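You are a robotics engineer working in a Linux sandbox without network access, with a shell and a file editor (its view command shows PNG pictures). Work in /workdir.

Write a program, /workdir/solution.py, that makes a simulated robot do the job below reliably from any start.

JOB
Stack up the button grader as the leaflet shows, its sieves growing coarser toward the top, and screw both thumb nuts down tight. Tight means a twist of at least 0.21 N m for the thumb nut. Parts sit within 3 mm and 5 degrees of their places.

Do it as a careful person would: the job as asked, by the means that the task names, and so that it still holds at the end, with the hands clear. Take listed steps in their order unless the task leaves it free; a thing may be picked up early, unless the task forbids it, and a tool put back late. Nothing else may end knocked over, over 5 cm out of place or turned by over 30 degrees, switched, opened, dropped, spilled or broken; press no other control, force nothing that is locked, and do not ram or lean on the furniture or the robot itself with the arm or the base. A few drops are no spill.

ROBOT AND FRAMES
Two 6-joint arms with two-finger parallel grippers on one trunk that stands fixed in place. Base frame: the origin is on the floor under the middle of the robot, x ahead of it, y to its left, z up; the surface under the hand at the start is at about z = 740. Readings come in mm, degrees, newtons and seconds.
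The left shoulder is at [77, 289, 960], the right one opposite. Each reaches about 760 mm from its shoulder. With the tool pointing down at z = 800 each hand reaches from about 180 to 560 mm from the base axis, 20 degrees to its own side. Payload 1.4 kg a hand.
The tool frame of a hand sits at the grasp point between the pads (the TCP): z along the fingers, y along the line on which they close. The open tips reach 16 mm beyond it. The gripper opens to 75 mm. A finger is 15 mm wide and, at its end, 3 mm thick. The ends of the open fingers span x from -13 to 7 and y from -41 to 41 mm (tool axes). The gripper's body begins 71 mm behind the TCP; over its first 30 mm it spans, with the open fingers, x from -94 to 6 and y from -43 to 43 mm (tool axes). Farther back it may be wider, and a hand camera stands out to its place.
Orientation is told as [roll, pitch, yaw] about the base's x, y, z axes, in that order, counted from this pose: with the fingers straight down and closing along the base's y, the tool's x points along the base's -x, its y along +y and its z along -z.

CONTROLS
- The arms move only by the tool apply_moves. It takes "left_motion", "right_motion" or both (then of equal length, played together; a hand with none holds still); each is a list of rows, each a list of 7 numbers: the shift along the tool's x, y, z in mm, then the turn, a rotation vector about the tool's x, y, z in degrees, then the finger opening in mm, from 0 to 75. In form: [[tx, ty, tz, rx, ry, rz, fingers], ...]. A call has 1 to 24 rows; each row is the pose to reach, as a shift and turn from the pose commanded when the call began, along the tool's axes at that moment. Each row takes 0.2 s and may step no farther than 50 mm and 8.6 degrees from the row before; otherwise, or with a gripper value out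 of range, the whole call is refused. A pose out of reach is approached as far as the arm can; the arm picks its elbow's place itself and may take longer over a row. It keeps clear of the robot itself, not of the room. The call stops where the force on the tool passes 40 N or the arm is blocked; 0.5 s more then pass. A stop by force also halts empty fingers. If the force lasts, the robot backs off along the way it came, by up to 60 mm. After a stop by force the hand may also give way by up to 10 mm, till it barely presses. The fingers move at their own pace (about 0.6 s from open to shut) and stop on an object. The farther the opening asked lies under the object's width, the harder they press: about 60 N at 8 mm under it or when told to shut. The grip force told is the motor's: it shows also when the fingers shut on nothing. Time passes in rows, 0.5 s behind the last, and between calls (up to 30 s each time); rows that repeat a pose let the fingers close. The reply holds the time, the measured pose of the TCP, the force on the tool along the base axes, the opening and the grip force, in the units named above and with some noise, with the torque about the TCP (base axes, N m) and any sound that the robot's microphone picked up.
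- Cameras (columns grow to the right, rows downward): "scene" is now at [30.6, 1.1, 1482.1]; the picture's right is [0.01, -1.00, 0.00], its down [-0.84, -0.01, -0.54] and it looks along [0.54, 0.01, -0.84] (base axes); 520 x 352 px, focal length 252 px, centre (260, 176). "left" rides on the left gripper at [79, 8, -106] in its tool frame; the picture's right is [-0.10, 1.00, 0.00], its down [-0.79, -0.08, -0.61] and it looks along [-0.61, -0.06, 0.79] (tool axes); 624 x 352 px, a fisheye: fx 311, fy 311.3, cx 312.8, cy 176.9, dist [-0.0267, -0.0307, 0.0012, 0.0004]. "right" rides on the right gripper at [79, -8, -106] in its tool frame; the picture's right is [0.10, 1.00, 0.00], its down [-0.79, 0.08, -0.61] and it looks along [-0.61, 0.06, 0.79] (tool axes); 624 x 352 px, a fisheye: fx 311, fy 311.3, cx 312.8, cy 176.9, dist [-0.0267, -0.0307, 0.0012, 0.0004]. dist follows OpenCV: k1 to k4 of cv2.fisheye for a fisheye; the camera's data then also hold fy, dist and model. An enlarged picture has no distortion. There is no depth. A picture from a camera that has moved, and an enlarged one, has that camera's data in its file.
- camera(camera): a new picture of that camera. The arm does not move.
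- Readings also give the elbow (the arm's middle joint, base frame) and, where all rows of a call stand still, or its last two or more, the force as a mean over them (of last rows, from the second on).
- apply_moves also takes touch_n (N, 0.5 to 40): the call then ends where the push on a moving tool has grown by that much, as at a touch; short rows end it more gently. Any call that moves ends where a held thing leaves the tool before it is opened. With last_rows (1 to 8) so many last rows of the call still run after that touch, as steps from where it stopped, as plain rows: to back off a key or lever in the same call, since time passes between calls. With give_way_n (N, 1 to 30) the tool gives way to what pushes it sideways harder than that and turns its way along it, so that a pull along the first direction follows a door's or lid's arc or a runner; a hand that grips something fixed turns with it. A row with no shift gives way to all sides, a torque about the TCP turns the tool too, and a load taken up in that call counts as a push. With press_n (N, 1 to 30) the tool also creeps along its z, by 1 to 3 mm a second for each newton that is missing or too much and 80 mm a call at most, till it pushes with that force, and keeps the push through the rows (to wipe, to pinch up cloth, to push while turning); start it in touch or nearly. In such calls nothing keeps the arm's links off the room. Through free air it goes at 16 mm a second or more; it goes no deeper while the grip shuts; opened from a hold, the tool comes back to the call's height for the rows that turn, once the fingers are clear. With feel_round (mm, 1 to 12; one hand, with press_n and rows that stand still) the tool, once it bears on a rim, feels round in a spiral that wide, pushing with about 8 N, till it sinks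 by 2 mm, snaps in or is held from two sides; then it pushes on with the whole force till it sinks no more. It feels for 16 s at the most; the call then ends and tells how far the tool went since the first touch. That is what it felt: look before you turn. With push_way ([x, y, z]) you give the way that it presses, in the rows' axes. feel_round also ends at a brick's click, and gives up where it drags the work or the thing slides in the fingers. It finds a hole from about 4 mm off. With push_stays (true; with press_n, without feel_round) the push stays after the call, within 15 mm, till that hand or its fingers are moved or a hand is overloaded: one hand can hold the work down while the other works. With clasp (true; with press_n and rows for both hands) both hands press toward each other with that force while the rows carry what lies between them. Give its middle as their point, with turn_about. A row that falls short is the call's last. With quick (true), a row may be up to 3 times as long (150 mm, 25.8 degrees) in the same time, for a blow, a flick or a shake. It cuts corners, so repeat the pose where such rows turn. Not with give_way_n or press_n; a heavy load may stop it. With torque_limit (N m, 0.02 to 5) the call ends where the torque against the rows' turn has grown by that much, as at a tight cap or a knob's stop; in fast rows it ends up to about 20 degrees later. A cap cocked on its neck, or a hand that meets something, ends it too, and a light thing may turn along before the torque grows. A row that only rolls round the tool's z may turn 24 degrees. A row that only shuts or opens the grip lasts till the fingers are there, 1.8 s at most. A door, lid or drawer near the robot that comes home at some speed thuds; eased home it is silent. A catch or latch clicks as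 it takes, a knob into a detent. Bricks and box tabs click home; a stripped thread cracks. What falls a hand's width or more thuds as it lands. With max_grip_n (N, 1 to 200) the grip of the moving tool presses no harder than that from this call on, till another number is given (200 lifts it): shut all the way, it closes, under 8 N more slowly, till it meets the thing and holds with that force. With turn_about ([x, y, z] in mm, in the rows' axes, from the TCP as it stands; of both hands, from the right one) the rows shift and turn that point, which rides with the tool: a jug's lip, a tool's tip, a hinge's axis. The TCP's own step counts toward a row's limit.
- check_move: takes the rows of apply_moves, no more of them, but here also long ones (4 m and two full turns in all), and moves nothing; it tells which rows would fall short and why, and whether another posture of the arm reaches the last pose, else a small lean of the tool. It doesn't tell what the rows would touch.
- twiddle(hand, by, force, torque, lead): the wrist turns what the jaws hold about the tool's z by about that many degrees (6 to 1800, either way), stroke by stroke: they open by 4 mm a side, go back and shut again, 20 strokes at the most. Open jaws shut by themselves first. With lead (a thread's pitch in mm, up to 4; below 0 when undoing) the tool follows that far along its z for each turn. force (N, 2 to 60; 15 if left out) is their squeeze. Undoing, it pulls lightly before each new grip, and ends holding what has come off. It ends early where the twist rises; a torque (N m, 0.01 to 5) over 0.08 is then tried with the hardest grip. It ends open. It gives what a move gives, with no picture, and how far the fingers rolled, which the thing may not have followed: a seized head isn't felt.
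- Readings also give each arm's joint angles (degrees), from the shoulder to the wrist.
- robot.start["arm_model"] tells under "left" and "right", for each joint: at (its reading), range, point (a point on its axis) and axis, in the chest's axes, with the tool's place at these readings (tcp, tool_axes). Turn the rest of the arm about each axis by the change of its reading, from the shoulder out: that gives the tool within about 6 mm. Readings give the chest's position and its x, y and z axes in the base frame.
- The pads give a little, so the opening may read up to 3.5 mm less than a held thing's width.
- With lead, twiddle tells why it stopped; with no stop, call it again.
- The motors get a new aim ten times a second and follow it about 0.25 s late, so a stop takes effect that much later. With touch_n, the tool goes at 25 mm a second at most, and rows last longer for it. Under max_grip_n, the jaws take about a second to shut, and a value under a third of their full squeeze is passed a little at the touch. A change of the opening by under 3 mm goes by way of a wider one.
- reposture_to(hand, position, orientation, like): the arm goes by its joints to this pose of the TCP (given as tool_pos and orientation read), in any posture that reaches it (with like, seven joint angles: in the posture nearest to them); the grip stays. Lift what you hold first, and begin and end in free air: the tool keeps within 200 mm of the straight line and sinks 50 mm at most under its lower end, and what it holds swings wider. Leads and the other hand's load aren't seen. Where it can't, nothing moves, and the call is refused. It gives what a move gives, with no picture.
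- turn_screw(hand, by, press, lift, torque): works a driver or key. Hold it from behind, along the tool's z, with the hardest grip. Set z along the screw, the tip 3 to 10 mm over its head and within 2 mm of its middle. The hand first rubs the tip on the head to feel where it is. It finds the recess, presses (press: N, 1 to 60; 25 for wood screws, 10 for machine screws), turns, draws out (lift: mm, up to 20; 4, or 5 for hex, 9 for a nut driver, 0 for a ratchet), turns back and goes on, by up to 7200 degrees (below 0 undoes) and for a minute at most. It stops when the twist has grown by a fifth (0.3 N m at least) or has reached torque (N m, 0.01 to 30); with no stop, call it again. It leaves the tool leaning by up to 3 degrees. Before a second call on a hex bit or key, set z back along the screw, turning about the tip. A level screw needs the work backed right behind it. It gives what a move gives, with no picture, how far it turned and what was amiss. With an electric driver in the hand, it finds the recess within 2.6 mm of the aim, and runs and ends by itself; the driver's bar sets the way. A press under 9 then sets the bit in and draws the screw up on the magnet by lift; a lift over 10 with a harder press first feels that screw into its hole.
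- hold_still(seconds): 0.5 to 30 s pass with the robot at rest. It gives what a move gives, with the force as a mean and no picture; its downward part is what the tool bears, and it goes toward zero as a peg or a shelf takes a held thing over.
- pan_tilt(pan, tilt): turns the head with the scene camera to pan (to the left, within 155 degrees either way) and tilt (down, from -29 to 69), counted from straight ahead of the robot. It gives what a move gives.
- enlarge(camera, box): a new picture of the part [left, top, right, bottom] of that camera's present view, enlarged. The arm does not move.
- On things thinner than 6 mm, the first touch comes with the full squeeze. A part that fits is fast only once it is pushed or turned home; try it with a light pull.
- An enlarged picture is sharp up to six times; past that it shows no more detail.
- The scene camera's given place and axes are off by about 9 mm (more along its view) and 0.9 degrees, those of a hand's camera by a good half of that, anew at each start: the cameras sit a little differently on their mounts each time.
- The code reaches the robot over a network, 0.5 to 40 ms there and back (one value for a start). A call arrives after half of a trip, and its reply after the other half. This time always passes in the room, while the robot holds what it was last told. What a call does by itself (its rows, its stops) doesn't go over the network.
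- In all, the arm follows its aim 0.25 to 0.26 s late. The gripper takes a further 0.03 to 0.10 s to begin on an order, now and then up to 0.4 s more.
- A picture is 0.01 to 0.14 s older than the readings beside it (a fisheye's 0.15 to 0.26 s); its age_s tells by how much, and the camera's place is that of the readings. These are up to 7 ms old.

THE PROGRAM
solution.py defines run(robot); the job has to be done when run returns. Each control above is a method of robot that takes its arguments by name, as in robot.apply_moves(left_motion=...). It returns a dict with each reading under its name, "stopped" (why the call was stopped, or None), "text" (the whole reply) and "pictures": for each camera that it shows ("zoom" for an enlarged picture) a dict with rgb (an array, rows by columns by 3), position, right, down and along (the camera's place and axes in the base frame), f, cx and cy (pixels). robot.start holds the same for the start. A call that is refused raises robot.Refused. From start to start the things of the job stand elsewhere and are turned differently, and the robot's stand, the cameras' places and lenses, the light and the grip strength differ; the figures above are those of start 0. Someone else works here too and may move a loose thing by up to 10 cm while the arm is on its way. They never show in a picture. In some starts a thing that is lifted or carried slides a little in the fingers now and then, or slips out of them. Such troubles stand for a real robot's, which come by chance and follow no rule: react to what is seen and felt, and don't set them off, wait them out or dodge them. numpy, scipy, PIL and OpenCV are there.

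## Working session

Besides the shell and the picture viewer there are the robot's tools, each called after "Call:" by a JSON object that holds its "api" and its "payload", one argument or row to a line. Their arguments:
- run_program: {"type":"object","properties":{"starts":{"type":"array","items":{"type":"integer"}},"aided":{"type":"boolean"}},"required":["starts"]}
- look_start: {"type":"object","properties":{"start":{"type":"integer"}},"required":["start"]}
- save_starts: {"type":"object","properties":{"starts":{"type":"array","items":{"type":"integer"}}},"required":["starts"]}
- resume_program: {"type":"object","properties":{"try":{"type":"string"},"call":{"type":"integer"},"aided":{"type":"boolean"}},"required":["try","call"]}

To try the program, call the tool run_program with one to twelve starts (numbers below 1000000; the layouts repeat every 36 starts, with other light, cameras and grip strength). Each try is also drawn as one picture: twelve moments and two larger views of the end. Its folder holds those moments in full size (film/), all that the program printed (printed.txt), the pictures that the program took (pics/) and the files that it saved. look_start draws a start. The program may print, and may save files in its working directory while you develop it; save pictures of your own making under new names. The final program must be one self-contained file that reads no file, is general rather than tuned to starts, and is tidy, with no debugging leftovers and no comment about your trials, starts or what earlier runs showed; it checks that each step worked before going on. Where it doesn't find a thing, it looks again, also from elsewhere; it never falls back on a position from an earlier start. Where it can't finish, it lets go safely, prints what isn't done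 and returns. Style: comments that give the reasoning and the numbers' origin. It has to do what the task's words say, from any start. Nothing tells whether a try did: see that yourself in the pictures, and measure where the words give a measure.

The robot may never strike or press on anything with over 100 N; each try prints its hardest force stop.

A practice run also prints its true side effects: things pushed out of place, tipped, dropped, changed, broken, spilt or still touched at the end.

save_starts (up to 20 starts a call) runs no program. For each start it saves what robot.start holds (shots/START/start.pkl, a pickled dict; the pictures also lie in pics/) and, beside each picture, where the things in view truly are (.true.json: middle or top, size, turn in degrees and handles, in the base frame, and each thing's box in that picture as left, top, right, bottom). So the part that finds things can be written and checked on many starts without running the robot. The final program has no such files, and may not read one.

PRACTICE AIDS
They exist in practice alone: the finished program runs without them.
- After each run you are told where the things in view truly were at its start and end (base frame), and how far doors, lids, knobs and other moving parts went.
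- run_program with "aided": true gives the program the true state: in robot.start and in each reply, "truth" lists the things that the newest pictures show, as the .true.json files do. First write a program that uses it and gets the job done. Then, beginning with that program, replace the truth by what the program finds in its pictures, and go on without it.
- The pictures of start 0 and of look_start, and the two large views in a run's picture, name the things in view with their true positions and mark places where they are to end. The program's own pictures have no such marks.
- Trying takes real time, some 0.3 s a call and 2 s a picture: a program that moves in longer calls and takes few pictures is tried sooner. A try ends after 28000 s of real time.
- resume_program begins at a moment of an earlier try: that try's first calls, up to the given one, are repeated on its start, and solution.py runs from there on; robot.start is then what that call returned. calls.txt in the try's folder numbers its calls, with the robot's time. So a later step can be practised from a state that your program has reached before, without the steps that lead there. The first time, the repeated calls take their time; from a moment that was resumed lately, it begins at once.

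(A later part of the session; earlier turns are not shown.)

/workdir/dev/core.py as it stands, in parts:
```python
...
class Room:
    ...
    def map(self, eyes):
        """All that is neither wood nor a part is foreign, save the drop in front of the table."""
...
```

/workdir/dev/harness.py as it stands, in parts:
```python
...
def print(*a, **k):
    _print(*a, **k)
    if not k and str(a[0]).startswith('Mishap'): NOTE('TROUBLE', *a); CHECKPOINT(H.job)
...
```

Call:
{"api": "run_program", "payload": {
  "starts": [144,153,145,146,148,150,152,154,157,159],
  "aided": true
}}

```text
start 144: the program ran to its end; ended at 1335 s after 844 calls; force stops 0; side effects: none; picture: runs/034_start144/film.png
truly, at the start (base frame, mm): grader base middle [540.0, -43.0, 828.0], turned -92.0 degrees; catch pan middle [386.0, -253.0, 755.0], turned -108.0 degrees; pink sieve middle [660.0, 201.0, 755.0], turned -167.0 degrees; teal sieve middle [519.0, -233.0, 755.0], turned -93.0 degrees; orange sieve middle [380.0, 188.0, 755.0], turned -74.0 degrees; purple sieve middle [663.0, -231.0, 755.0], turned -104.0 degrees; grader lid middle [517.0, 129.0, 757.0], turned -101.0 degrees; clamp bar middle [435.0, -36.0, 746.0], turned -92.0 degrees; collar middle [346.0, -19.0, 745.0], turned -69.0 degrees; collar middle [386.0, 47.0, 745.0], turned -117.0 degrees; thumb nut middle [330.0, 65.0, 750.0], turned -8.0 degrees; thumb nut middle [360.0, -97.0, 750.0], turned 29.0 degrees; blue t-shirt middle [449.0, 411.0, 762.0], its own corners (two of the hem, then the upper outer ends) [[422.0, 426.0, 741.0], [466.0, 378.0, 776.0], [463.0, 330.0, 773.0], [413.0, 511.0, 746.0]], the middle of its top edge [552.0, 348.0, 744.0], 25% lying open; teal box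 left front ear middle [404.0, -371.0, 741.0], turned to -0.0 degrees (shut 90.0, open 0.0); teal box left side middle [493.0, -371.0, 741.0], turned to 0.0 degrees (shut 90.0, open 0.0); teal box left back ear middle [579.0, -371.0, 741.0], turned to 0.0 degrees (shut 90.0, open 0.0)
truly, at the end (base frame, mm): grader base middle [540.0, -42.0, 828.0], turned -92.0 degrees; catch pan middle [540.0, -43.0, 770.0], turned -51.0 degrees; pink sieve middle [540.0, -42.0, 794.0], turned 155.0 degrees; teal sieve middle [540.0, -42.0, 818.0], turned -51.0 degrees; orange sieve middle [540.0, -42.0, 842.0], turned -96.0 degrees; purple sieve middle [540.0, -41.0, 866.0], turned -82.0 degrees; grader lid middle [541.0, -42.0, 892.0], turned -125.0 degrees; clamp bar middle [540.0, -42.0, 891.0], turned -92.0 degrees; collar middle [538.0, -109.0, 902.0], turned -85.0 degrees; collar middle [542.0, 24.0, 902.0], turned -126.0 degrees; thumb nut middle [543.0, 25.0, 918.0], turned -180.0 degrees; thumb nut middle [538.0, -109.0, 917.0], turned 161.0 degrees; teal box inner wall middle [355.0, -500.0, 741.0], turned to -0.0 degrees (shut 90.0, open 0.0); teal box wall top middle [381.0, -500.0, 741.0], turned to -0.0 degrees (shut 90.0, open 0.0); teal box front wall middle [407.0, -500.0, 741.0], turned to -0.0 degrees (shut 90.0, open 0.0); teal box left front ear middle [404.0, -371.0, 741.0], turned to -0.0 degrees (shut 90.0, open 0.0)
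truly, parts that move: teal box left front ear turns from 90 (shut) to 0 (open) degrees: -0 at the start, -0 to -0 on the way, -0 at the end; teal box left side turns from 90 (shut) to 0 (open) degrees: 0 at the start, 0 to 0 on the way, 0 at the end; teal box left back ear turns from 90 (shut) to 0 (open) degrees: 0 at the start, 0 to 0 on the way, 0 at the end; teal box inner wall turns from 90 (shut) to 0 (open) degrees: -0 at the start, -0 to -0 on the way, -0 at the end; teal box wall top turns from 90 (shut) to 0 (open) degrees: -0 at the start, -0 to -0 on the way, -0 at the end; teal box front wall turns from 90 (shut) to 0 (open) degrees: -0 at the start, -0 to -0 on the way, -0 at the end; teal box left lid wing turns from 90 (shut) to 0 (open) degrees: 0 at the start, 0 to 0 on the way, 0 at the end
The grader is stacked up and tight.

start 153: the program ran to its end; ended at 1444 s after 949 calls; force stops 0; side effects: none; picture: runs/034_start153/film.png
truly, at the start (base frame, mm): grader base middle [637.0, 93.0, 828.0], turned -179.0 degrees; catch pan middle [322.0, -164.0, 755.0], turned 11.0 degrees; pink sieve middle [666.0, 254.0, 755.0], turned -98.0 degrees; teal sieve middle [510.0, -149.0, 755.0], turned -89.0 degrees; orange sieve middle [373.0, 276.0, 755.0], turned -94.0 degrees; purple sieve middle [683.0, -162.0, 755.0], turned 93.0 degrees; grader lid middle [520.0, 239.0, 757.0], turned -81.0 degrees; clamp bar middle [468.0, 81.0, 746.0], turned -109.0 degrees; collar middle [461.0, -66.0, 745.0], turned -17.0 degrees; collar middle [370.0, -31.0, 745.0], turned 75.0 degrees; thumb nut middle [346.0, 152.0, 750.0], turned 7.0 degrees; thumb nut middle [315.0, 41.0, 750.0], turned -123.0 degrees; teal box inner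 wall middle [355.0, -400.0, 741.0], turned to -0.0 degrees (shut 90.0, open 0.0); teal box wall top middle [381.0, -400.0, 741.0], turned to -0.0 degrees (shut 90.0, open 0.0); teal box front wall middle [406.0, -400.0, 741.0], turned to -0.0 degrees (shut 90.0, open 0.0); teal box right front ear middle [404.0, -529.0, 741.0], turned to -0.0 degrees (shut 90.0, open 0.0)
truly, at the end (base frame, mm): grader base middle [604.0, 96.0, 828.0], turned 179.0 degrees; catch pan middle [603.0, 96.0, 770.0], turned 36.0 degrees; pink sieve middle [603.0, 97.0, 794.0], turned -122.0 degrees; teal sieve middle [602.0, 97.0, 818.0], turned -101.0 degrees; orange sieve middle [603.0, 96.0, 842.0], turned -119.0 degrees; purple sieve middle [603.0, 97.0, 866.0], turned 66.0 degrees; grader lid middle [603.0, 97.0, 892.0], turned -90.0 degrees; clamp bar middle [604.0, 96.0, 891.0], turned -1.0 degrees; collar middle [537.0, 97.0, 902.0], turned -2.0 degrees; collar middle [671.0, 94.0, 902.0], turned 79.0 degrees; thumb nut middle [537.0, 97.0, 917.0], turned 108.0 degrees; thumb nut middle [671.0, 94.0, 918.0], turned 131.0 degrees; teal box inner wall middle [355.0, -400.0, 741.0], turned to -0.0 degrees (shut 90.0, open 0.0); teal box wall top middle [381.0, -400.0, 741.0], turned to -0.0 degrees (shut 90.0, open 0.0); teal box right front ear middle [404.0, -529.0, 741.0], turned to -0.0 degrees (shut 90.0, open 0.0); teal box front wall middle [406.0, -400.0, 741.0], turned to -0.0 degrees (shut 90.0, open 0.0)
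truly, parts that move: teal box inner wall turns from 90 (shut) to 0 (open) degrees: -0 at the start, -0 to -0 on the way, -0 at the end; teal box wall top turns from 90 (shut) to 0 (open) degrees: -0 at the start, -0 to -0 on the way, -0 at the end; teal box front wall turns from 90 (shut) to 0 (open) degrees: -0 at the start, -0 to -0 on the way, -0 at the end; teal box right front ear turns from 90 (shut) to 0 (open) degrees: -0 at the start, -0 to -0 on the way, -0 at the end; teal box left front ear turns from 90 (shut) to 0 (open) degrees: -0 at the start, -0 to -0 on the way, -0 at the end; teal box left side turns from 90 (shut) to 0 (open) degrees: 0 at the start, 0 to 0 on the way, 0 at the end; teal box left back ear turns from 90 (shut) to 0 (open) degrees: 0 at the start, 0 to 0 on the way, 0 at the end; teal box left lid wing turns from 90 (shut) to 0 (open) degrees: 0 at the start, 0 to 0 on the way, 0 at the end
Mishap: the catch pan is not where it was seen.
The grader is stacked up and tight.

start 145: the program ran to its end; ended at 1193 s after 763 calls; force stops 0; side effects: none; picture: runs/034_start145/film.png
truly, at the start (base frame, mm): grader base middle [532.0, -98.0, 828.0], turned 140.0 degrees; catch pan middle [346.0, -291.0, 755.0], turned -175.0 degrees; pink sieve middle [635.0, 102.0, 755.0], turned -90.0 degrees; teal sieve middle [477.0, -308.0, 755.0], turned -90.0 degrees; orange sieve middle [316.0, 118.0, 755.0], turned -157.0 degrees; purple sieve middle [633.0, -293.0, 755.0], turned -50.0 degrees; grader lid middle [469.0, 133.0, 757.0], turned -65.0 degrees; clamp bar middle [386.0, -82.0, 746.0], turned -96.0 degrees; collar middle [470.0, 28.0, 745.0], turned 91.0 degrees; collar middle [253.0, -186.0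, 745.0], turned 146.0 degrees; thumb nut middle [320.0, -50.0, 750.0], turned -73.0 degrees; thumb nut middle [316.0, -116.0, 750.0], turned -121.0 degrees; teal box left front ear middle [354.0, -421.0, 741.0], turned to -0.0 degrees (shut 90.0, open 0.0); teal box left side middle [443.0, -421.0, 741.0], turned to 0.0 degrees (shut 90.0, open 0.0); teal box inner wall middle [305.0, -550.0, 741.0], turned to -0.0 degrees (shut 90.0, open 0.0); teal box left back ear middle [529.0, -421.0, 741.0], turned to 0.0 degrees (shut 90.0, open 0.0)
truly, at the end (base frame, mm): grader base middle [532.0, -98.0, 828.0], turned 140.0 degrees; catch pan middle [532.0, -98.0, 770.0], turned 154.0 degrees; pink sieve middle [532.0, -97.0, 794.0], turned -102.0 degrees; teal sieve middle [532.0, -96.0, 818.0], turned -92.0 degrees; orange sieve middle [532.0, -97.0, 842.0], turned 154.0 degrees; purple sieve middle [532.0, -97.0, 866.0], turned -27.0 degrees; grader lid middle [532.0, -98.0, 892.0], turned -81.0 degrees; clamp bar middle [531.0, -99.0, 891.0], turned -40.0 degrees; collar middle [481.0, -56.0, 902.0], turned 103.0 degrees; collar middle [583.0, -141.0, 902.0], turned 30.0 degrees; thumb nut middle [583.0, -141.0, 918.0], turned 77.0 degrees; thumb nut middle [481.0, -55.0, 917.0], turned 0.0 degrees; teal box inner wall middle [305.0, -550.0, 741.0], turned to -0.0 degrees (shut 90.0, open 0.0); teal box wall top middle [331.0, -550.0, 741.0], turned to -0.0 degrees (shut 90.0, open 0.0); teal box left front ear middle [354.0, -421.0, 741.0], turned to -0.0 degrees (shut 90.0, open 0.0); teal box front wall middle [356.0, -550.0, 741.0], turned to -0.0 degrees (shut 90.0, open 0.0)
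truly, parts that move: teal box left front ear turns from 90 (shut) to 0 (open) degrees: -0 at the start, -0 to -0 on the way, -0 at the end; teal box left side turns from 90 (shut) to 0 (open) degrees: 0 at the start, 0 to 0 on the way, 0 at the end; teal box inner wall turns from 90 (shut) to 0 (open) degrees: -0 at the start, -0 to -0 on the way, -0 at the end; teal box left back ear turns from 90 (shut) to 0 (open) degrees: 0 at the start, 0 to 0 on the way, 0 at the end; teal box wall top turns from 90 (shut) to 0 (open) degrees: -0 at the start, -0 to -0 on the way, -0 at the end; teal box front wall turns from 90 (shut) to 0 (open) degrees: -0 at the start, -0 to -0 on the way, -0 at the end; teal box left lid wing turns from 90 (shut) to 0 (open) degrees: 0 at the start, 0 to 0 on the way, 0 at the end; teal box lid turns from 90 (shut) to 0 (open) degrees: -0 at the start, -0 to -0 on the way, -0 at the end
Mishap: the purple sieve is not where it was seen.
The grader is stacked up and tight.

start 146: the program ran to its end; ended at 1412 s after 843 calls; force stops 0; side effects: none; picture: runs/034_start146/film.png
truly, at the start (base frame, mm): grader base middle [510.0, 24.0, 828.0], turned -104.0 degrees; catch pan middle [333.0, -157.0, 755.0], turned 72.0 degrees; pink sieve middle [621.0, 213.0, 755.0], turned -98.0 degrees; teal sieve middle [471.0, -174.0, 755.0], turned -92.0 degrees; orange sieve middle [329.0, 177.0, 755.0], turned -98.0 degrees; purple sieve middle [626.0, -214.0, 755.0], turned 113.0 degrees; grader lid middle [467.0, 229.0, 757.0], turned -85.0 degrees; clamp bar middle [379.0, 14.0, 746.0], turned -95.0 degrees; collar middle [353.0, 300.0, 745.0], turned -91.0 degrees; collar middle [323.0, -1.0, 745.0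], turned -30.0 degrees; thumb nut middle [309.0, 55.0, 750.0], turned -85.0 degrees; thumb nut middle [298.0, -57.0, 750.0], turned -95.0 degrees; blue t-shirt middle [399.0, 461.0, 762.0], its own corners (two of the hem, then the upper outer ends) [[372.0, 476.0, 741.0], [416.0, 428.0, 776.0], [413.0, 380.0, 773.0], [363.0, 561.0, 746.0]], the middle of its top edge [502.0, 398.0, 744.0], 25% lying open; teal box left front ear middle [354.0, -321.0, 741.0], turned to -0.0 degrees (shut 90.0, open 0.0); teal box left side middle [443.0, -321.0, 741.0], turned to 0.0 degrees (shut 90.0, open 0.0)
truly, at the end (base frame, mm): grader base middle [510.0, 24.0, 828.0], turned -104.0 degrees; catch pan middle [510.0, 25.0, 770.0], turned 75.0 degrees; pink sieve middle [510.0, 25.0, 794.0], turned -153.0 degrees; teal sieve middle [510.0, 24.0, 818.0], turned -69.0 degrees; orange sieve middle [509.0, 24.0, 842.0], turned -91.0 degrees; purple sieve middle [509.0, 24.0, 866.0], turned 143.0 degrees; grader lid middle [509.0, 24.0, 892.0], turned -109.0 degrees; clamp bar middle [510.0, 24.0, 891.0], turned -104.0 degrees; collar middle [527.0, 89.0, 902.0], turned 163.0 degrees; collar middle [494.0, -41.0, 902.0], turned -37.0 degrees; thumb nut middle [494.0, -41.0, 917.0], turned -9.0 degrees; thumb nut middle [526.0, 89.0, 918.0], turned 170.0 degrees; teal box inner wall middle [305.0, -450.0, 741.0], turned to -0.0 degrees (shut 90.0, open 0.0); teal box wall top middle [331.0, -450.0, 741.0], turned to -0.0 degrees (shut 90.0, open 0.0); teal box front wall middle [357.0, -450.0, 741.0], turned to -0.0 degrees (shut 90.0, open 0.0); blue t-shirt middle [399.0, 461.0, 762.0], its own corners (two of the hem, then the upper outer ends) [[372.0, 476.0, 741.0], [416.0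, 428.0, 776.0], [413.0, 380.0, 773.0], [363.0, 561.0, 746.0]], the middle of its top edge [502.0, 398.0, 744.0], 25% lying open
truly, parts that move: teal box left front ear turns from 90 (shut) to 0 (open) degrees: -0 at the start, -0 to -0 on the way, -0 at the end; teal box left side turns from 90 (shut) to 0 (open) degrees: 0 at the start, 0 to 0 on the way, 0 at the end; teal box inner wall turns from 90 (shut) to 0 (open) degrees: -0 at the start, -0 to -0 on the way, -0 at the end; teal box wall top turns from 90 (shut) to 0 (open) degrees: -0 at the start, -0 to -0 on the way, -0 at the end; teal box front wall turns from 90 (shut) to 0 (open) degrees: -0 at the start, -0 to -0 on the way, -0 at the end; teal box right front ear turns from 90 (shut) to 0 (open) degrees: -0 at the start, -0 to -0 on the way, -0 at the end; teal box left back ear turns from 90 (shut) to 0 (open) degrees: 0 at the start, 0 to 0 on the way, 0 at the end; teal box left lid wing turns from 90 (shut) to 0 (open) degrees: 0 at the start, 0 to 0 on the way, 0 at the end
The grader is stacked up and tight.

start 148: the program ran to its end; ended at 1442 s after 890 calls; force stops 0; side effects: none; picture: runs/034_start148/film.png
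truly, at the start (base frame, mm): grader base middle [575.0, 3.0, 828.0], turned 76.0 degrees; catch pan middle [348.0, -226.0, 755.0], turned -178.0 degrees; pink sieve middle [642.0, 210.0, 755.0], turned -98.0 degrees; teal sieve middle [472.0, -181.0, 755.0], turned -92.0 degrees; orange sieve middle [335.0, 216.0, 755.0], turned 30.0 degrees; purple sieve middle [626.0, -202.0, 755.0], turned 52.0 degrees; grader lid middle [475.0, 205.0, 757.0], turned -6.0 degrees; clamp bar middle [386.0, 46.0, 746.0], turned -81.0 degrees; collar middle [300.0, -90.0, 745.0], turned -26.0 degrees; collar middle [466.0, -58.0, 745.0], turned 144.0 degrees; thumb nut middle [355.0, -75.0, 750.0], turned 26.0 degrees; thumb nut middle [299.0, 79.0, 750.0], turned 53.0 degrees; teal box left front ear middle [354.0, -321.0, 741.0], turned to -0.0 degrees (shut 90.0, open 0.0); teal box left side middle [443.0, -321.0, 741.0], turned to 0.0 degrees (shut 90.0, open 0.0); teal box left back ear middle [529.0, -321.0, 741.0], turned to 0.0 degrees (shut 90.0, open 0.0); teal box wall top middle [331.0, -450.0, 741.0], turned to -0.0 degrees (shut 90.0, open 0.0)
truly, at the end (base frame, mm): grader base middle [575.0, 3.0, 828.0], turned 75.0 degrees; catch pan middle [575.0, 3.0, 770.0], turned -114.0 degrees; pink sieve middle [575.0, 3.0, 794.0], turned -153.0 degrees; teal sieve middle [576.0, 3.0, 818.0], turned -66.0 degrees; orange sieve middle [577.0, 3.0, 842.0], turned 7.0 degrees; purple sieve middle [578.0, 4.0, 866.0], turned 92.0 degrees; grader lid middle [577.0, 3.0, 892.0], turned -14.0 degrees; clamp bar middle [576.0, 3.0, 891.0], turned -104.0 degrees; collar middle [593.0, 67.0, 902.0], turned 0.0 degrees; collar middle [559.0, -62.0, 902.0], turned 154.0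 degrees; thumb nut middle [592.0, 68.0, 918.0], turned -145.0 degrees; thumb nut middle [559.0, -62.0, 917.0], turned 146.0 degrees; teal box inner wall middle [305.0, -450.0, 741.0], turned to -0.0 degrees (shut 90.0, open 0.0); teal box wall top middle [331.0, -450.0, 741.0], turned to -0.0 degrees (shut 90.0, open 0.0); teal box front wall middle [356.0, -450.0, 741.0], turned to -0.0 degrees (shut 90.0, open 0.0); blue t-shirt middle [399.0, 460.0, 762.0], its own corners (two of the hem, then the upper outer ends) [[373.0, 476.0, 741.0], [416.0, 428.0, 776.0], [413.0, 380.0, 773.0], [363.0, 561.0, 746.0]], the middle of its top edge [502.0, 398.0, 744.0], 25% lying open
truly, parts that move: teal box left front ear turns from 90 (shut) to 0 (open) degrees: -0 at the start, -0 to -0 on the way, -0 at the end; teal box left side turns from 90 (shut) to 0 (open) degrees: 0 at the start, 0 to 0 on the way, 0 at the end; teal box left back ear turns from 90 (shut) to 0 (open) degrees: 0 at the start, 0 to 0 on the way, 0 at the end; teal box wall top turns from 90 (shut) to 0 (open) degrees: -0 at the start, -0 to -0 on the way, -0 at the end; teal box inner wall turns from 90 (shut) to 0 (open) degrees: -0 at the start, -0 to -0 on the way, -0 at the end; teal box front wall turns from 90 (shut) to 0 (open) degrees: -0 at the start, -0 to -0 on the way, -0 at the end; teal box right front ear turns from 90 (shut) to 0 (open) degrees: -0 at the start, -0 to -0 on the way, -0 at the end; teal box back wall turns from 90 (shut) to 0 (open) degrees: -0 at the start, -0 to -0 on the way, -0 at the end
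The grader is stacked up and tight.

start 150: the program ran to its end; ended at 1360 s after 845 calls; force stops 0; side effects: none; picture: runs/034_start150/film.png
truly, at the start (base frame, mm): grader base middle [551.0, 104.0, 828.0], turned -94.0 degrees; catch pan middle [389.0, -118.0, 755.0], turned -89.0 degrees; pink sieve middle [678.0, 277.0, 755.0], turned -8.0 degrees; teal sieve middle [525.0, -72.0, 755.0], turned -92.0 degrees; orange sieve middle [389.0, 269.0, 755.0], turned -128.0 degrees; purple sieve middle [673.0, -113.0, 755.0], turned -140.0 degrees; grader lid middle [555.0, 281.0, 757.0], turned -92.0 degrees; clamp bar middle [427.0, 85.0, 746.0], turned -99.0 degrees; collar middle [503.0, -173.0, 745.0], turned 56.0 degrees; collar middle [359.0, 44.0, 745.0], turned -176.0 degrees; thumb nut middle [349.0, 138.0, 750.0], turned -89.0 degrees; thumb nut middle [670.0, 113.0, 750.0], turned 53.0 degrees; teal box inner wall middle [355.0, -400.0, 741.0], turned to -0.0 degrees (shut 90.0, open 0.0); teal box wall top middle [381.0, -400.0, 741.0], turned to -0.0 degrees (shut 90.0, open 0.0); teal box front wall middle [406.0, -400.0, 741.0], turned to -0.0 degrees (shut 90.0, open 0.0); teal box right front ear middle [404.0, -529.0, 741.0], turned to -0.0 degrees (shut 90.0, open 0.0)
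truly, at the end (base frame, mm): grader base middle [534.0, 96.0, 828.0], turned -107.0 degrees; catch pan middle [534.0, 96.0, 770.0], turned -112.0 degrees; pink sieve middle [533.0, 96.0, 794.0], turned -59.0 degrees; teal sieve middle [533.0, 96.0, 818.0], turned -99.0 degrees; orange sieve middle [533.0, 96.0, 842.0], turned -178.0 degrees; purple sieve middle [532.0, 97.0, 866.0], turned -118.0 degrees; grader lid middle [532.0, 96.0, 892.0], turned -116.0 degrees; clamp bar middle [533.0, 96.0, 891.0], turned -107.0 degrees; collar middle [514.0, 32.0, 902.0], turned 74.0 degrees; collar middle [553.0, 160.0, 902.0], turned -153.0 degrees; thumb nut middle [513.0, 32.0, 918.0], turned 88.0 degrees; thumb nut middle [554.0, 160.0, 917.0], turned 158.0 degrees; teal box inner wall middle [355.0, -400.0, 741.0], turned to -0.0 degrees (shut 90.0, open 0.0); teal box wall top middle [381.0, -400.0, 741.0], turned to -0.0 degrees (shut 90.0, open 0.0); teal box right front ear middle [404.0, -529.0, 741.0], turned to -0.0 degrees (shut 90.0, open 0.0); teal box front wall middle [406.0, -400.0, 741.0], turned to -0.0 degrees (shut 90.0, open 0.0)
truly, parts that move: teal box inner wall turns from 90 (shut) to 0 (open) degrees: -0 at the start, -0 to -0 on the way, -0 at the end; teal box wall top turns from 90 (shut) to 0 (open) degrees: -0 at the start, -0 to -0 on the way, -0 at the end; teal box front wall turns from 90 (shut) to 0 (open) degrees: -0 at the start, -0 to -0 on the way, -0 at the end; teal box right front ear turns from 90 (shut) to 0 (open) degrees: -0 at the start, -0 to -0 on the way, -0 at the end; teal box left front ear turns from 90 (shut) to 0 (open) degrees: -0 at the start, -0 to -0 on the way, -0 at the end; teal box left side turns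 from 90 (shut) to 0 (open) degrees: 0 at the start, 0 to 0 on the way, 0 at the end; teal box left back ear turns from 90 (shut) to 0 (open) degrees: 0 at the start, 0 to 0 on the way, 0 at the end; teal box left lid wing turns from 90 (shut) to 0 (open) degrees: 0 at the start, 0 to 0 on the way, 0 at the end
The grader is stacked up and tight.

start 152: the program ran to its end; ended at 1249 s after 789 calls; force stops 0; side effects: none; picture: runs/034_start152/film.png
truly, at the start (base frame, mm): grader base middle [526.0, 106.0, 828.0], turned -17.0 degrees; catch pan middle [337.0, -100.0, 755.0], turned 90.0 degrees; pink sieve middle [615.0, 283.0, 755.0], turned 27.0 degrees; teal sieve middle [473.0, -160.0, 755.0], turned -106.0 degrees; orange sieve middle [308.0, 266.0, 755.0], turned 88.0 degrees; purple sieve middle [623.0, -126.0, 755.0], turned 101.0 degrees; grader lid middle [450.0, 258.0, 757.0], turned -174.0 degrees; clamp bar middle [374.0, 92.0, 746.0], turned -79.0 degrees; collar middle [481.0, -24.0, 745.0], turned 135.0 degrees; collar middle [619.0, -14.0, 745.0], turned -40.0 degrees; thumb nut middle [274.0, -14.0, 750.0], turned -106.0 degrees; thumb nut middle [305.0, 169.0, 750.0], turned 4.0 degrees; teal box left front ear middle [354.0, -271.0, 741.0], turned to -0.0 degrees (shut 90.0, open 0.0); teal box left side middle [443.0, -271.0, 741.0], turned to 0.0 degrees (shut 90.0, open 0.0); blue t-shirt middle [399.0, 510.0, 762.0], its own corners (two of the hem, then the upper outer ends) [[373.0, 526.0, 741.0], [416.0, 478.0, 776.0], [413.0, 430.0, 773.0], [363.0, 611.0, 746.0]], the middle of its top edge [502.0, 448.0, 744.0], 25% lying open; teal box left back ear middle [529.0, -271.0, 741.0], turned to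 0.0 degrees (shut 90.0, open 0.0)
truly, at the end (base frame, mm): grader base middle [527.0, 107.0, 828.0], turned -16.0 degrees; catch pan middle [527.0, 106.0, 770.0], turned 135.0 degrees; pink sieve middle [527.0, 107.0, 794.0], turned -17.0 degrees; teal sieve middle [526.0, 107.0, 818.0], turned -112.0 degrees; orange sieve middle [527.0, 108.0, 842.0], turned 117.0 degrees; purple sieve middle [526.0, 107.0, 866.0], turned 127.0 degrees; grader lid middle [526.0, 107.0, 892.0], turned 171.0 degrees; clamp bar middle [527.0, 107.0, 891.0], turned -16.0 degrees; collar middle [591.0, 88.0, 902.0], turned 157.0 degrees; collar middle [462.0, 125.0, 902.0], turned -16.0 degrees; thumb nut middle [591.0, 88.0, 918.0], turned 145.0 degrees; thumb nut middle [462.0, 126.0, 917.0], turned 154.0 degrees; teal box inner wall middle [305.0, -400.0, 741.0], turned to -0.0 degrees (shut 90.0, open 0.0); teal box wall top middle [331.0, -400.0, 741.0], turned to -0.0 degrees (shut 90.0, open 0.0); teal box right front ear middle [354.0, -529.0, 741.0], turned to -0.0 degrees (shut 90.0, open 0.0); blue t-shirt middle [399.0, 510.0, 762.0], its own corners (two of the hem, then the upper outer ends) [[373.0, 526.0, 741.0], [416.0, 478.0, 776.0], [413.0, 430.0, 773.0], [363.0, 611.0, 746.0]], the middle of its top edge [502.0, 448.0, 744.0], 25% lying open
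truly, parts that move: teal box left front ear turns from 90 (shut) to 0 (open) degrees: -0 at the start, -0 to -0 on the way, -0 at the end; teal box left side turns from 90 (shut) to 0 (open) degrees: 0 at the start, 0 to 0 on the way, 0 at the end; teal box left back ear turns from 90 (shut) to 0 (open) degrees: 0 at the start, 0 to 0 on the way, 0 at the end; teal box inner wall turns from 90 (shut) to 0 (open) degrees: -0 at the start, -0 to -0 on the way, -0 at the end; teal box wall top turns from 90 (shut) to 0 (open) degrees: -0 at the start, -0 to -0 on the way, -0 at the end; teal box right front ear turns from 90 (shut) to 0 (open) degrees: -0 at the start, -0 to -0 on the way, -0 at the end; teal box front wall turns from 90 (shut) to 0 (open) degrees: -0 at the start, -0 to -0 on the way, -0 at the end; teal box left lid wing turns from 90 (shut) to 0 (open) degrees: 0 at the start, 0 to 0 on the way, 0 at the end
The grader is stacked up and tight.

start 154: the program ran to its end; ended at 1294 s after 815 calls; force stops 0; side effects: none; picture: runs/034_start154/film.png
truly, at the start (base frame, mm): grader base middle [529.0, 77.0, 828.0], turned 94.0 degrees; catch pan middle [251.0, -114.0, 755.0], turned 120.0 degrees; pink sieve middle [588.0, 259.0, 755.0], turned -98.0 degrees; teal sieve middle [406.0, -140.0, 755.0], turned -75.0 degrees; orange sieve middle [289.0, 253.0, 755.0], turned -112.0 degrees; purple sieve middle [578.0, -99.0, 755.0], turned 22.0 degrees; grader lid middle [420.0, 260.0, 757.0], turned -90.0 degrees; clamp bar middle [380.0, 73.0, 746.0], turned -45.0 degrees; collar middle [500.0, 341.0, 745.0], turned -40.0 degrees; collar middle [240.0, 79.0, 745.0], turned 62.0 degrees; thumb nut middle [240.0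, 150.0, 750.0], turned -154.0 degrees; thumb nut middle [255.0, -11.0, 750.0], turned -95.0 degrees; teal box left front ear middle [304.0, -271.0, 741.0], turned to -0.0 degrees (shut 90.0, open 0.0); teal box left side middle [393.0, -271.0, 741.0], turned to 0.0 degrees (shut 90.0, open 0.0); blue t-shirt middle [349.0, 510.0, 762.0], its own corners (two of the hem, then the upper outer ends) [[323.0, 526.0, 741.0], [366.0, 478.0, 776.0], [363.0, 430.0, 773.0], [313.0, 611.0, 746.0]], the middle of its top edge [452.0, 448.0, 744.0], 25% lying open; teal box left back ear middle [479.0, -271.0, 741.0], turned to 0.0 degrees (shut 90.0, open 0.0)
truly, at the end (base frame, mm): grader base middle [529.0, 77.0, 828.0], turned 95.0 degrees; catch pan middle [528.0, 78.0, 770.0], turned -136.0 degrees; pink sieve middle [529.0, 77.0, 794.0], turned 170.0 degrees; teal sieve middle [528.0, 78.0, 818.0], turned -68.0 degrees; orange sieve middle [528.0, 78.0, 842.0], turned 134.0 degrees; purple sieve middle [528.0, 78.0, 866.0], turned 44.0 degrees; grader lid middle [529.0, 78.0, 892.0], turned -105.0 degrees; clamp bar middle [529.0, 77.0, 891.0], turned -85.0 degrees; collar middle [524.0, 144.0, 902.0], turned -57.0 degrees; collar middle [534.0, 10.0, 902.0], turned -17.0 degrees; thumb nut middle [534.0, 10.0, 917.0], turned -98.0 degrees; thumb nut middle [524.0, 144.0, 918.0], turned 162.0 degrees; blue t-shirt middle [349.0, 510.0, 762.0], its own corners (two of the hem, then the upper outer ends) [[323.0, 526.0, 741.0], [366.0, 478.0, 776.0], [363.0, 430.0, 773.0], [313.0, 611.0, 746.0]], the middle of its top edge [452.0, 448.0, 744.0], 25% lying open; teal box inner wall middle [255.0, -400.0, 741.0], turned to -0.0 degrees (shut 90.0, open 0.0); teal box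 wall top middle [281.0, -400.0, 741.0], turned to -0.0 degrees (shut 90.0, open 0.0); teal box front wall middle [306.0, -400.0, 741.0], turned to -0.0 degrees (shut 90.0, open 0.0)
truly, parts that move: teal box left front ear turns from 90 (shut) to 0 (open) degrees: -0 at the start, -0 to -0 on the way, -0 at the end; teal box left side turns from 90 (shut) to 0 (open) degrees: 0 at the start, 0 to 0 on the way, 0 at the end; teal box left back ear turns from 90 (shut) to 0 (open) degrees: 0 at the start, 0 to 0 on the way, 0 at the end; teal box inner wall turns from 90 (shut) to 0 (open) degrees: -0 at the start, -0 to -0 on the way, -0 at the end; teal box wall top turns from 90 (shut) to 0 (open) degrees: -0 at the start, -0 to -0 on the way, -0 at the end; teal box right front ear turns from 90 (shut) to 0 (open) degrees: -0 at the start, -0 to -0 on the way, -0 at the end; teal box front wall turns from 90 (shut) to 0 (open) degrees: -0 at the start, -0 to -0 on the way, -0 at the end; teal box left lid wing turns from 90 (shut) to 0 (open) degrees: 0 at the start, 0 to 0 on the way, 0 at the end
The grader is stacked up and tight.

start 157: the program ran to its end; ended at 1654 s after 1020 calls; force stops 0; side effects: none; picture: runs/034_start157/film.png
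truly, at the start (base frame, mm): grader base middle [636.0, 7.0, 828.0], turned 57.0 degrees; catch pan middle [367.0, -206.0, 755.0], turned -90.0 degrees; pink sieve middle [688.0, 219.0, 755.0], turned -103.0 degrees; teal sieve middle [520.0, -160.0, 755.0], turned -90.0 degrees; orange sieve middle [371.0, 179.0, 755.0], turned -88.0 degrees; purple sieve middle [655.0, -192.0, 755.0], turned 116.0 degrees; grader lid middle [512.0, 204.0, 757.0], turned -96.0 degrees; clamp bar middle [463.0, 44.0, 746.0], turned -90.0 degrees; collar middle [346.0, 51.0, 745.0], turned 2.0 degrees; collar middle [322.0, -73.0, 745.0], turned -94.0 degrees; thumb nut middle [398.0, 88.0, 750.0], turned 103.0 degrees; thumb nut middle [383.0, -67.0, 750.0], turned -57.0 degrees; teal box left front ear middle [404.0, -321.0, 741.0], turned to -0.0 degrees (shut 90.0, open 0.0); teal box left side middle [493.0, -321.0, 741.0], turned to 0.0 degrees (shut 90.0, open 0.0); teal box inner wall middle [355.0, -450.0, 741.0], turned to -0.0 degrees (shut 90.0, open 0.0); teal box wall top middle [381.0, -450.0, 741.0], turned to -0.0 degrees (shut 90.0, open 0.0)
truly, at the end (base frame, mm): grader base middle [602.0, 7.0, 828.0], turned 57.0 degrees; catch pan middle [601.0, 7.0, 770.0], turned -37.0 degrees; pink sieve middle [601.0, 7.0, 794.0], turned -112.0 degrees; teal sieve middle [600.0, 7.0, 818.0], turned -68.0 degrees; orange sieve middle [600.0, 8.0, 842.0], turned -60.0 degrees; purple sieve middle [600.0, 7.0, 866.0], turned 140.0 degrees; grader lid middle [600.0, 6.0, 892.0], turned -112.0 degrees; clamp bar middle [602.0, 7.0, 891.0], turned -123.0 degrees; collar middle [566.0, -50.0, 902.0], turned -26.0 degrees; collar middle [638.0, 63.0, 902.0], turned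 -63.0 degrees; thumb nut middle [565.0, -50.0, 917.0], turned -164.0 degrees; thumb nut middle [638.0, 63.0, 918.0], turned 159.0 degrees; teal box inner wall middle [355.0, -450.0, 741.0], turned to -0.0 degrees (shut 90.0, open 0.0); teal box wall top middle [381.0, -450.0, 741.0], turned to -0.0 degrees (shut 90.0, open 0.0); teal box front wall middle [406.0, -450.0, 741.0], turned to -0.0 degrees (shut 90.0, open 0.0); blue t-shirt middle [449.0, 460.0, 762.0], its own corners (two of the hem, then the upper outer ends) [[423.0, 476.0, 741.0], [466.0, 428.0, 776.0], [463.0, 380.0, 773.0], [413.0, 561.0, 746.0]], the middle of its top edge [552.0, 398.0, 744.0], 25% lying open
truly, parts that move: teal box left front ear turns from 90 (shut) to 0 (open) degrees: -0 at the start, -0 to -0 on the way, -0 at the end; teal box left side turns from 90 (shut) to 0 (open) degrees: 0 at the start, 0 to 0 on the way, 0 at the end; teal box inner wall turns from 90 (shut) to 0 (open) degrees: -0 at the start, -0 to -0 on the way, -0 at the end; teal box wall top turns from 90 (shut) to 0 (open) degrees: -0 at the start, -0 to -0 on the way, -0 at the end; teal box front wall turns from 90 (shut) to 0 (open) degrees: -0 at the start, -0 to -0 on the way, -0 at the end; teal box right front ear turns from 90 (shut) to 0 (open) degrees: -0 at the start, -0 to -0 on the way, -0 at the end; teal box left back ear turns from 90 (shut) to 0 (open) degrees: 0 at the start, 0 to 0 on the way, 0 at the end; teal box left lid wing turns from 90 (shut) to 0 (open) degrees: 0 at the start, 0 to 0 on the way, 0 at the end
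Mishap: the base is not where it was seen.
Mishap: the base is not where it was seen.
The grader is stacked up and tight.

start 159: the program ran to its end; ended at 1322 s after 857 calls; force stops 0; side effects: none; picture: runs/034_start159/film.png
truly, at the start (base frame, mm): grader base middle [589.0, 57.0, 828.0], turned 54.0 degrees; catch pan middle [372.0, -141.0, 755.0], turned -162.0 degrees; pink sieve middle [659.0, 256.0, 755.0], turned -70.0 degrees; teal sieve middle [528.0, -115.0, 755.0], turned -94.0 degrees; orange sieve middle [381.0, 263.0, 755.0], turned -95.0 degrees; purple sieve middle [662.0, -172.0, 755.0], turned -69.0 degrees; grader lid middle [528.0, 254.0, 757.0], turned -90.0 degrees; clamp bar middle [445.0, 75.0, 746.0], turned -90.0 degrees; collar middle [332.0, 20.0, 745.0], turned -75.0 degrees; collar middle [392.0, 113.0, 745.0], turned 142.0 degrees; thumb nut middle [344.0, 171.0, 750.0], turned 137.0 degrees; thumb nut middle [385.0, -6.0, 750.0], turned 138.0 degrees; teal box left front ear middle [404.0, -271.0, 741.0], turned to -0.0 degrees (shut 90.0, open 0.0); teal box left side middle [493.0, -271.0, 741.0], turned to 0.0 degrees (shut 90.0, open 0.0); teal box inner wall middle [355.0, -400.0, 741.0], turned to -0.0 degrees (shut 90.0, open 0.0); teal box wall top middle [381.0, -400.0, 741.0], turned to -0.0 degrees (shut 90.0, open 0.0)
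truly, at the end (base frame, mm): grader base middle [589.0, 57.0, 828.0], turned 54.0 degrees; catch pan middle [589.0, 57.0, 770.0], turned -102.0 degrees; pink sieve middle [589.0, 57.0, 794.0], turned -56.0 degrees; teal sieve middle [589.0, 57.0, 818.0], turned -63.0 degrees; orange sieve middle [588.0, 57.0, 842.0], turned -77.0 degrees; purple sieve middle [587.0, 57.0, 866.0], turned -47.0 degrees; grader lid middle [588.0, 57.0, 892.0], turned -113.0 degrees; clamp bar middle [589.0, 57.0, 891.0], turned -126.0 degrees; collar middle [628.0, 112.0, 902.0], turned -36.0 degrees; collar middle [550.0, 2.0, 902.0], turned 136.0 degrees; thumb nut middle [550.0, 3.0, 917.0], turned -131.0 degrees; thumb nut middle [628.0, 112.0, 918.0], turned 13.0 degrees; teal box inner wall middle [355.0, -400.0, 741.0], turned to -0.0 degrees (shut 90.0, open 0.0); teal box wall top middle [381.0, -400.0, 741.0], turned to -0.0 degrees (shut 90.0, open 0.0); teal box right front ear middle [404.0, -529.0, 741.0], turned to -0.0 degrees (shut 90.0, open 0.0); teal box front wall middle [407.0, -400.0, 741.0], turned to -0.0 degrees (shut 90.0, open 0.0)
truly, parts that move: teal box left front ear turns from 90 (shut) to 0 (open) degrees: -0 at the start, -0 to -0 on the way, -0 at the end; teal box left side turns from 90 (shut) to 0 (open) degrees: 0 at the start, 0 to 0 on the way, 0 at the end; teal box inner wall turns from 90 (shut) to 0 (open) degrees: -0 at the start, -0 to -0 on the way, -0 at the end; teal box wall top turns from 90 (shut) to 0 (open) degrees: -0 at the start, -0 to -0 on the way, -0 at the end; teal box right front ear turns from 90 (shut) to 0 (open) degrees: -0 at the start, -0 to -0 on the way, -0 at the end; teal box front wall turns from 90 (shut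) to 0 (open) degrees: -0 at the start, -0 to -0 on the way, -0 at the end; teal box left back ear turns from 90 (shut) to 0 (open) degrees: 0 at the start, 0 to 0 on the way, 0 at the end; teal box left lid wing turns from 90 (shut) to 0 (open) degrees: 0 at the start, 0 to 0 on the way, 0 at the end
The grader is stacked up and tight.
```

```bash
cd /workdir/dev; grep "SEATED" ../runs/034_start148/notes.txt | cut -c1-170; cat > shear2.py <<'E'
# true offsets of the tiers from the base's axis at the end of each run (whole mm)
import glob,pickle,numpy as np,re,sys
for f in sorted(sum([glob.glob(f'/workdir/runs/{p}_*/notes.txt') for p in sys.argv[1:]],[])):
    L=[l for l in open(f) if 'SEATED' in l]
    def worst(l): 
        v=[np.hypot(*map(float,m.split())) for m in re.findall(r'[a-z]{2}\[([^\]]*)\]',l)]
        return max(v,default=0)
    print(f[14:-10],' '.join(f"{l.split('SEATED ')[1][:2]}{worst(l):.1f}" for l in L))
E
python3 shear2.py 032 033 034 | cut -c1-110; grep -B7 TROUBLE ../runs/034_start157/notes.txt | cut -c1-120
```

```text
[82 129s] SEATED catch pan [-0.22 -0.61  0.  ] ca[1. 0.]
[122 197s] SEATED pink sieve [0.62 0.35 0.  ] ca[ 1. -1.] pi[ 1. -1.]
[157 257s] SEATED teal sieve [ 0.65 -0.33  0.  ] ca[ 1. -1.] pi[ 1. -1.] te[1. 0.]
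[201 323s] SEATED orange sieve [ 0.19 -0.35  0.  ] ca[ 0. -1.] pi[1. 0.] te[ 2. -1.] or[ 1. -1.]
[233 366s] SEATED purple sieve [ 0.43 -0.34  0.  ] ca[ 0. -1.] pi[ 1. -1.] te[ 0. -1.] or[ 0. -1.] pu[1. 0.]
[271 424s] SEATED lid [ 0.82 -0.15 -0.  ] ca[ 0. -1.] pi[ 1. -1.] te[ 0. -1.] or[ 0. -1.] pu[1. 0.] li[ 1. -1.]
[316 500s] SEATED clamp bar [ 0. -0.  0.] ca[ 0. -1.] pi[ 1. -1.] te[ 0. -1.] or[ 0. -1.] pu[1. 0.] li[ 1. -1.]
[347 544s] SEATED collar [ 0. -0.  0.] ca[ 0. -1.] pi[ 1. -1.] te[ 0. -1.] or[ 0. -1.] pu[1. 0.] li[1. 0.]
[384 606s] SEATED collar [ 0. -0.  0.] ca[ 0. -1.] pi[ 1. -1.] te[ 0. -1.] or[ 0. -1.] pu[1. 0.] li[ 1. -1.]
[424 670s] SEATED thumb nut [ 0. -0.  0.] ca[ 0. -1.] pi[ 1. -1.] te[ 0. -1.] or[ 0. -1.] pu[1. 0.] li[ 1. -1.]
[572 931s] SEATED thumb nut [-0.  0.  0.] ca[ 0. -1.] pi[0. 0.] te[1. 0.] or[2. 1.] pu[3. 1.] li[2. 0.]
032_start108 ca1.0 pi1.0 te1.0 or1.4 pu1.0 li1.4 cl1.4 co1.4 co1.4 th1.0 th2.2
032_start109 ca1.0 pi1.0 te1.0 or1.4 pu1.4 li1.4 cl1.4 co1.4 co1.4 th1.4 th1.0
032_start110 ca0.0 pi1.0 te1.0 or1.4 pu1.0 li1.0 cl1.0 co1.0 co1.0 th1.0 th1.4
032_start112 ca1.0 pi1.4 te1.4 or2.2 pu2.8 pu1.4 li1.4 cl1.4 co1.4 co1.4 th1.4 th1.0
032_start114 ca1.0 pi1.0 te1.4 or1.4 pu1.0 li1.0 cl1.0 co1.0 co2.0 th1.4 th2.0
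032_start116 ca1.0 pi1.4 te1.0 or1.4 pu1.0 li1.4 cl1.0 co1.4 co1.4 th1.0 th1.0
032_start117 
032_start119 ca1.0 pi1.0 te1.4 or1.0 pu1.4 li2.2 cl2.2 co2.2 co2.2 th2.8 th2.8
032_start126 ca1.0 pi1.4 te1.4 or1.4 pu1.4 li2.2 cl1.4 co1.4 co1.4 th2.2 th1.4
032_start127 ca1.0 pi1.0 te1.0 or1.4 pu1.4 li1.4 cl1.4 co1.4 co1.4 th2.0 th2.0
033_start117 ca1.4 pi1.0 te1.0 or1.4 pu1.4 li1.4 cl1.4 co1.4 co1.4 th1.0 th1.0
033_start144 ca1.0 pi2.2 te1.0 or1.0 pu1.4 li1.0 cl1.0 co1.0 co1.0 th1.0 th1.0
033_start147 ca1.0 pi1.4 te1.4 or1.4 pu1.4 li1.4 cl1.4 co1.4 co1.4 th1.4 th1.0
033_start149 ca1.4 pi1.0 te1.0 or1.0 pu1.0 li1.4 cl1.4 co1.0 co1.0 th1.4 th1.4
033_start151 ca0.0 pi1.0 te1.0 or1.0 pu1.0 li2.2 cl1.4 co1.4 co1.4 th1.4 th1.0
033_start153 ca0.0 pi1.4 te1.0 or1.4 pu1.4 li1.0 cl1.0 co1.0 co1.0 th1.4 th1.4
033_start155 ca0.0 pi1.0 te1.0 or1.4 pu1.0 li1.4 cl1.4 co1.4 co1.4 th1.0 th1.0
033_start156 ca1.0 pi1.4 te1.4 or1.4 pu1.4 li1.4 cl1.4 co1.4 co1.4 th1.4 th1.4
033_start158 ca1.0 pi1.0 te1.4 or1.4 pu1.4 li1.4 cl1.4 co1.4 co1.4 th1.4 th1.0
033_start160 ca1.4 pi1.0 te1.0 or1.0 pu1.0 li1.0 cl1.0 co1.0 co1.0 th2.2 th2.2
033_start161 ca0.0 pi0.0 te1.0 or1.0 pu1.0 li1.0 cl1.0 co1.0 co1.0 th1.4 th1.0
033_start163 ca0.0 pi1.0 te1.4 or1.0 pu1.4 li1.4 cl1.4 co1.4 co1.4 th1.4 th1.4
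034_start144 ca1.0 pi1.0 te1.0 or1.0 pu1.0 li1.4 cl2.2 co2.2 co2.2 th1.4 th1.4
034_start145 ca1.0 pi1.0 te1.0 or2.0 pu2.0 li2.0 cl2.0 co2.0 co2.0 th2.0 th2.0
034_start146 ca1.0 pi1.0 te1.0 or1.0 pu1.4 li1.0 cl2.0 co1.0 co1.0 th1.0 th1.4
034_start148 ca1.0 pi1.4 te1.4 or2.2 pu1.4 li1.4 cl1.4 co1.4 co1.4 th1.4 th3.2
034_start150 ca1.0 pi1.0 te1.0 or1.4 pu1.4 li0.0 cl0.0 co0.0 co1.0 th1.4 th1.4
034_start152 ca0.0 pi1.0 te1.0 or1.0 pu1.0 li1.0 cl1.0 co1.0 co1.0 th1.4 th2.0
034_start153 ca1.0 pi1.0 te1.0 or1.4 pu1.4 li1.4 cl1.4 co1.4 co1.4 th2.2 th2.8
034_start154 ca1.0 pi1.0 te1.4 or2.0 pu2.2 li1.0 cl1.0 co1.0 co1.0 th1.0 th1.4
034_start157 ca0.0 pi1.0 te1.0 or1.0 pu2.2 li1.4 cl1.4 co2.2 co2.2 th1.4 th2.0
034_start159 ca1.0 pi1.0 te1.0 or1.4 pu1.4 li1.0 cl1.0 co1.0 co1.4 th1.4 th2.0
[76 126s] DRAG 67.0 [-35   0   0]
[80 149s]   fit p37.1 left f=313 base=0.58
[80 149s]   fit p37.2 left f=313 base=0.58
[80 149s]   fit p37.3 left f=313 base=0.59
[80 149s]   fit p37.4 left f=313 purp=0.67
[80 149s] look look_at_grader base! purp None
[80 149s]   err base(-18.8,-13.3,-0.5)
[80 149s] TROUBLE Mishap: the base is not where it was seen.
--
[91 160s] DRAG 67.0 [-35   0   0]
[95 184s]   fit p45.1 right f=313 base=0.66
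[95 184s]   fit p45.2 right f=313 base=0.67
[95 184s]   fit p45.3 right f=313 base=0.66
[95 184s]   fit p45.4 right f=313 pink=0.83
[95 184s] look look_at_grader base! pink None
[95 184s]   err base(-19.0,-13.1,-0.5)
[95 184s] TROUBLE Mishap: the base is not where it was seen.
```

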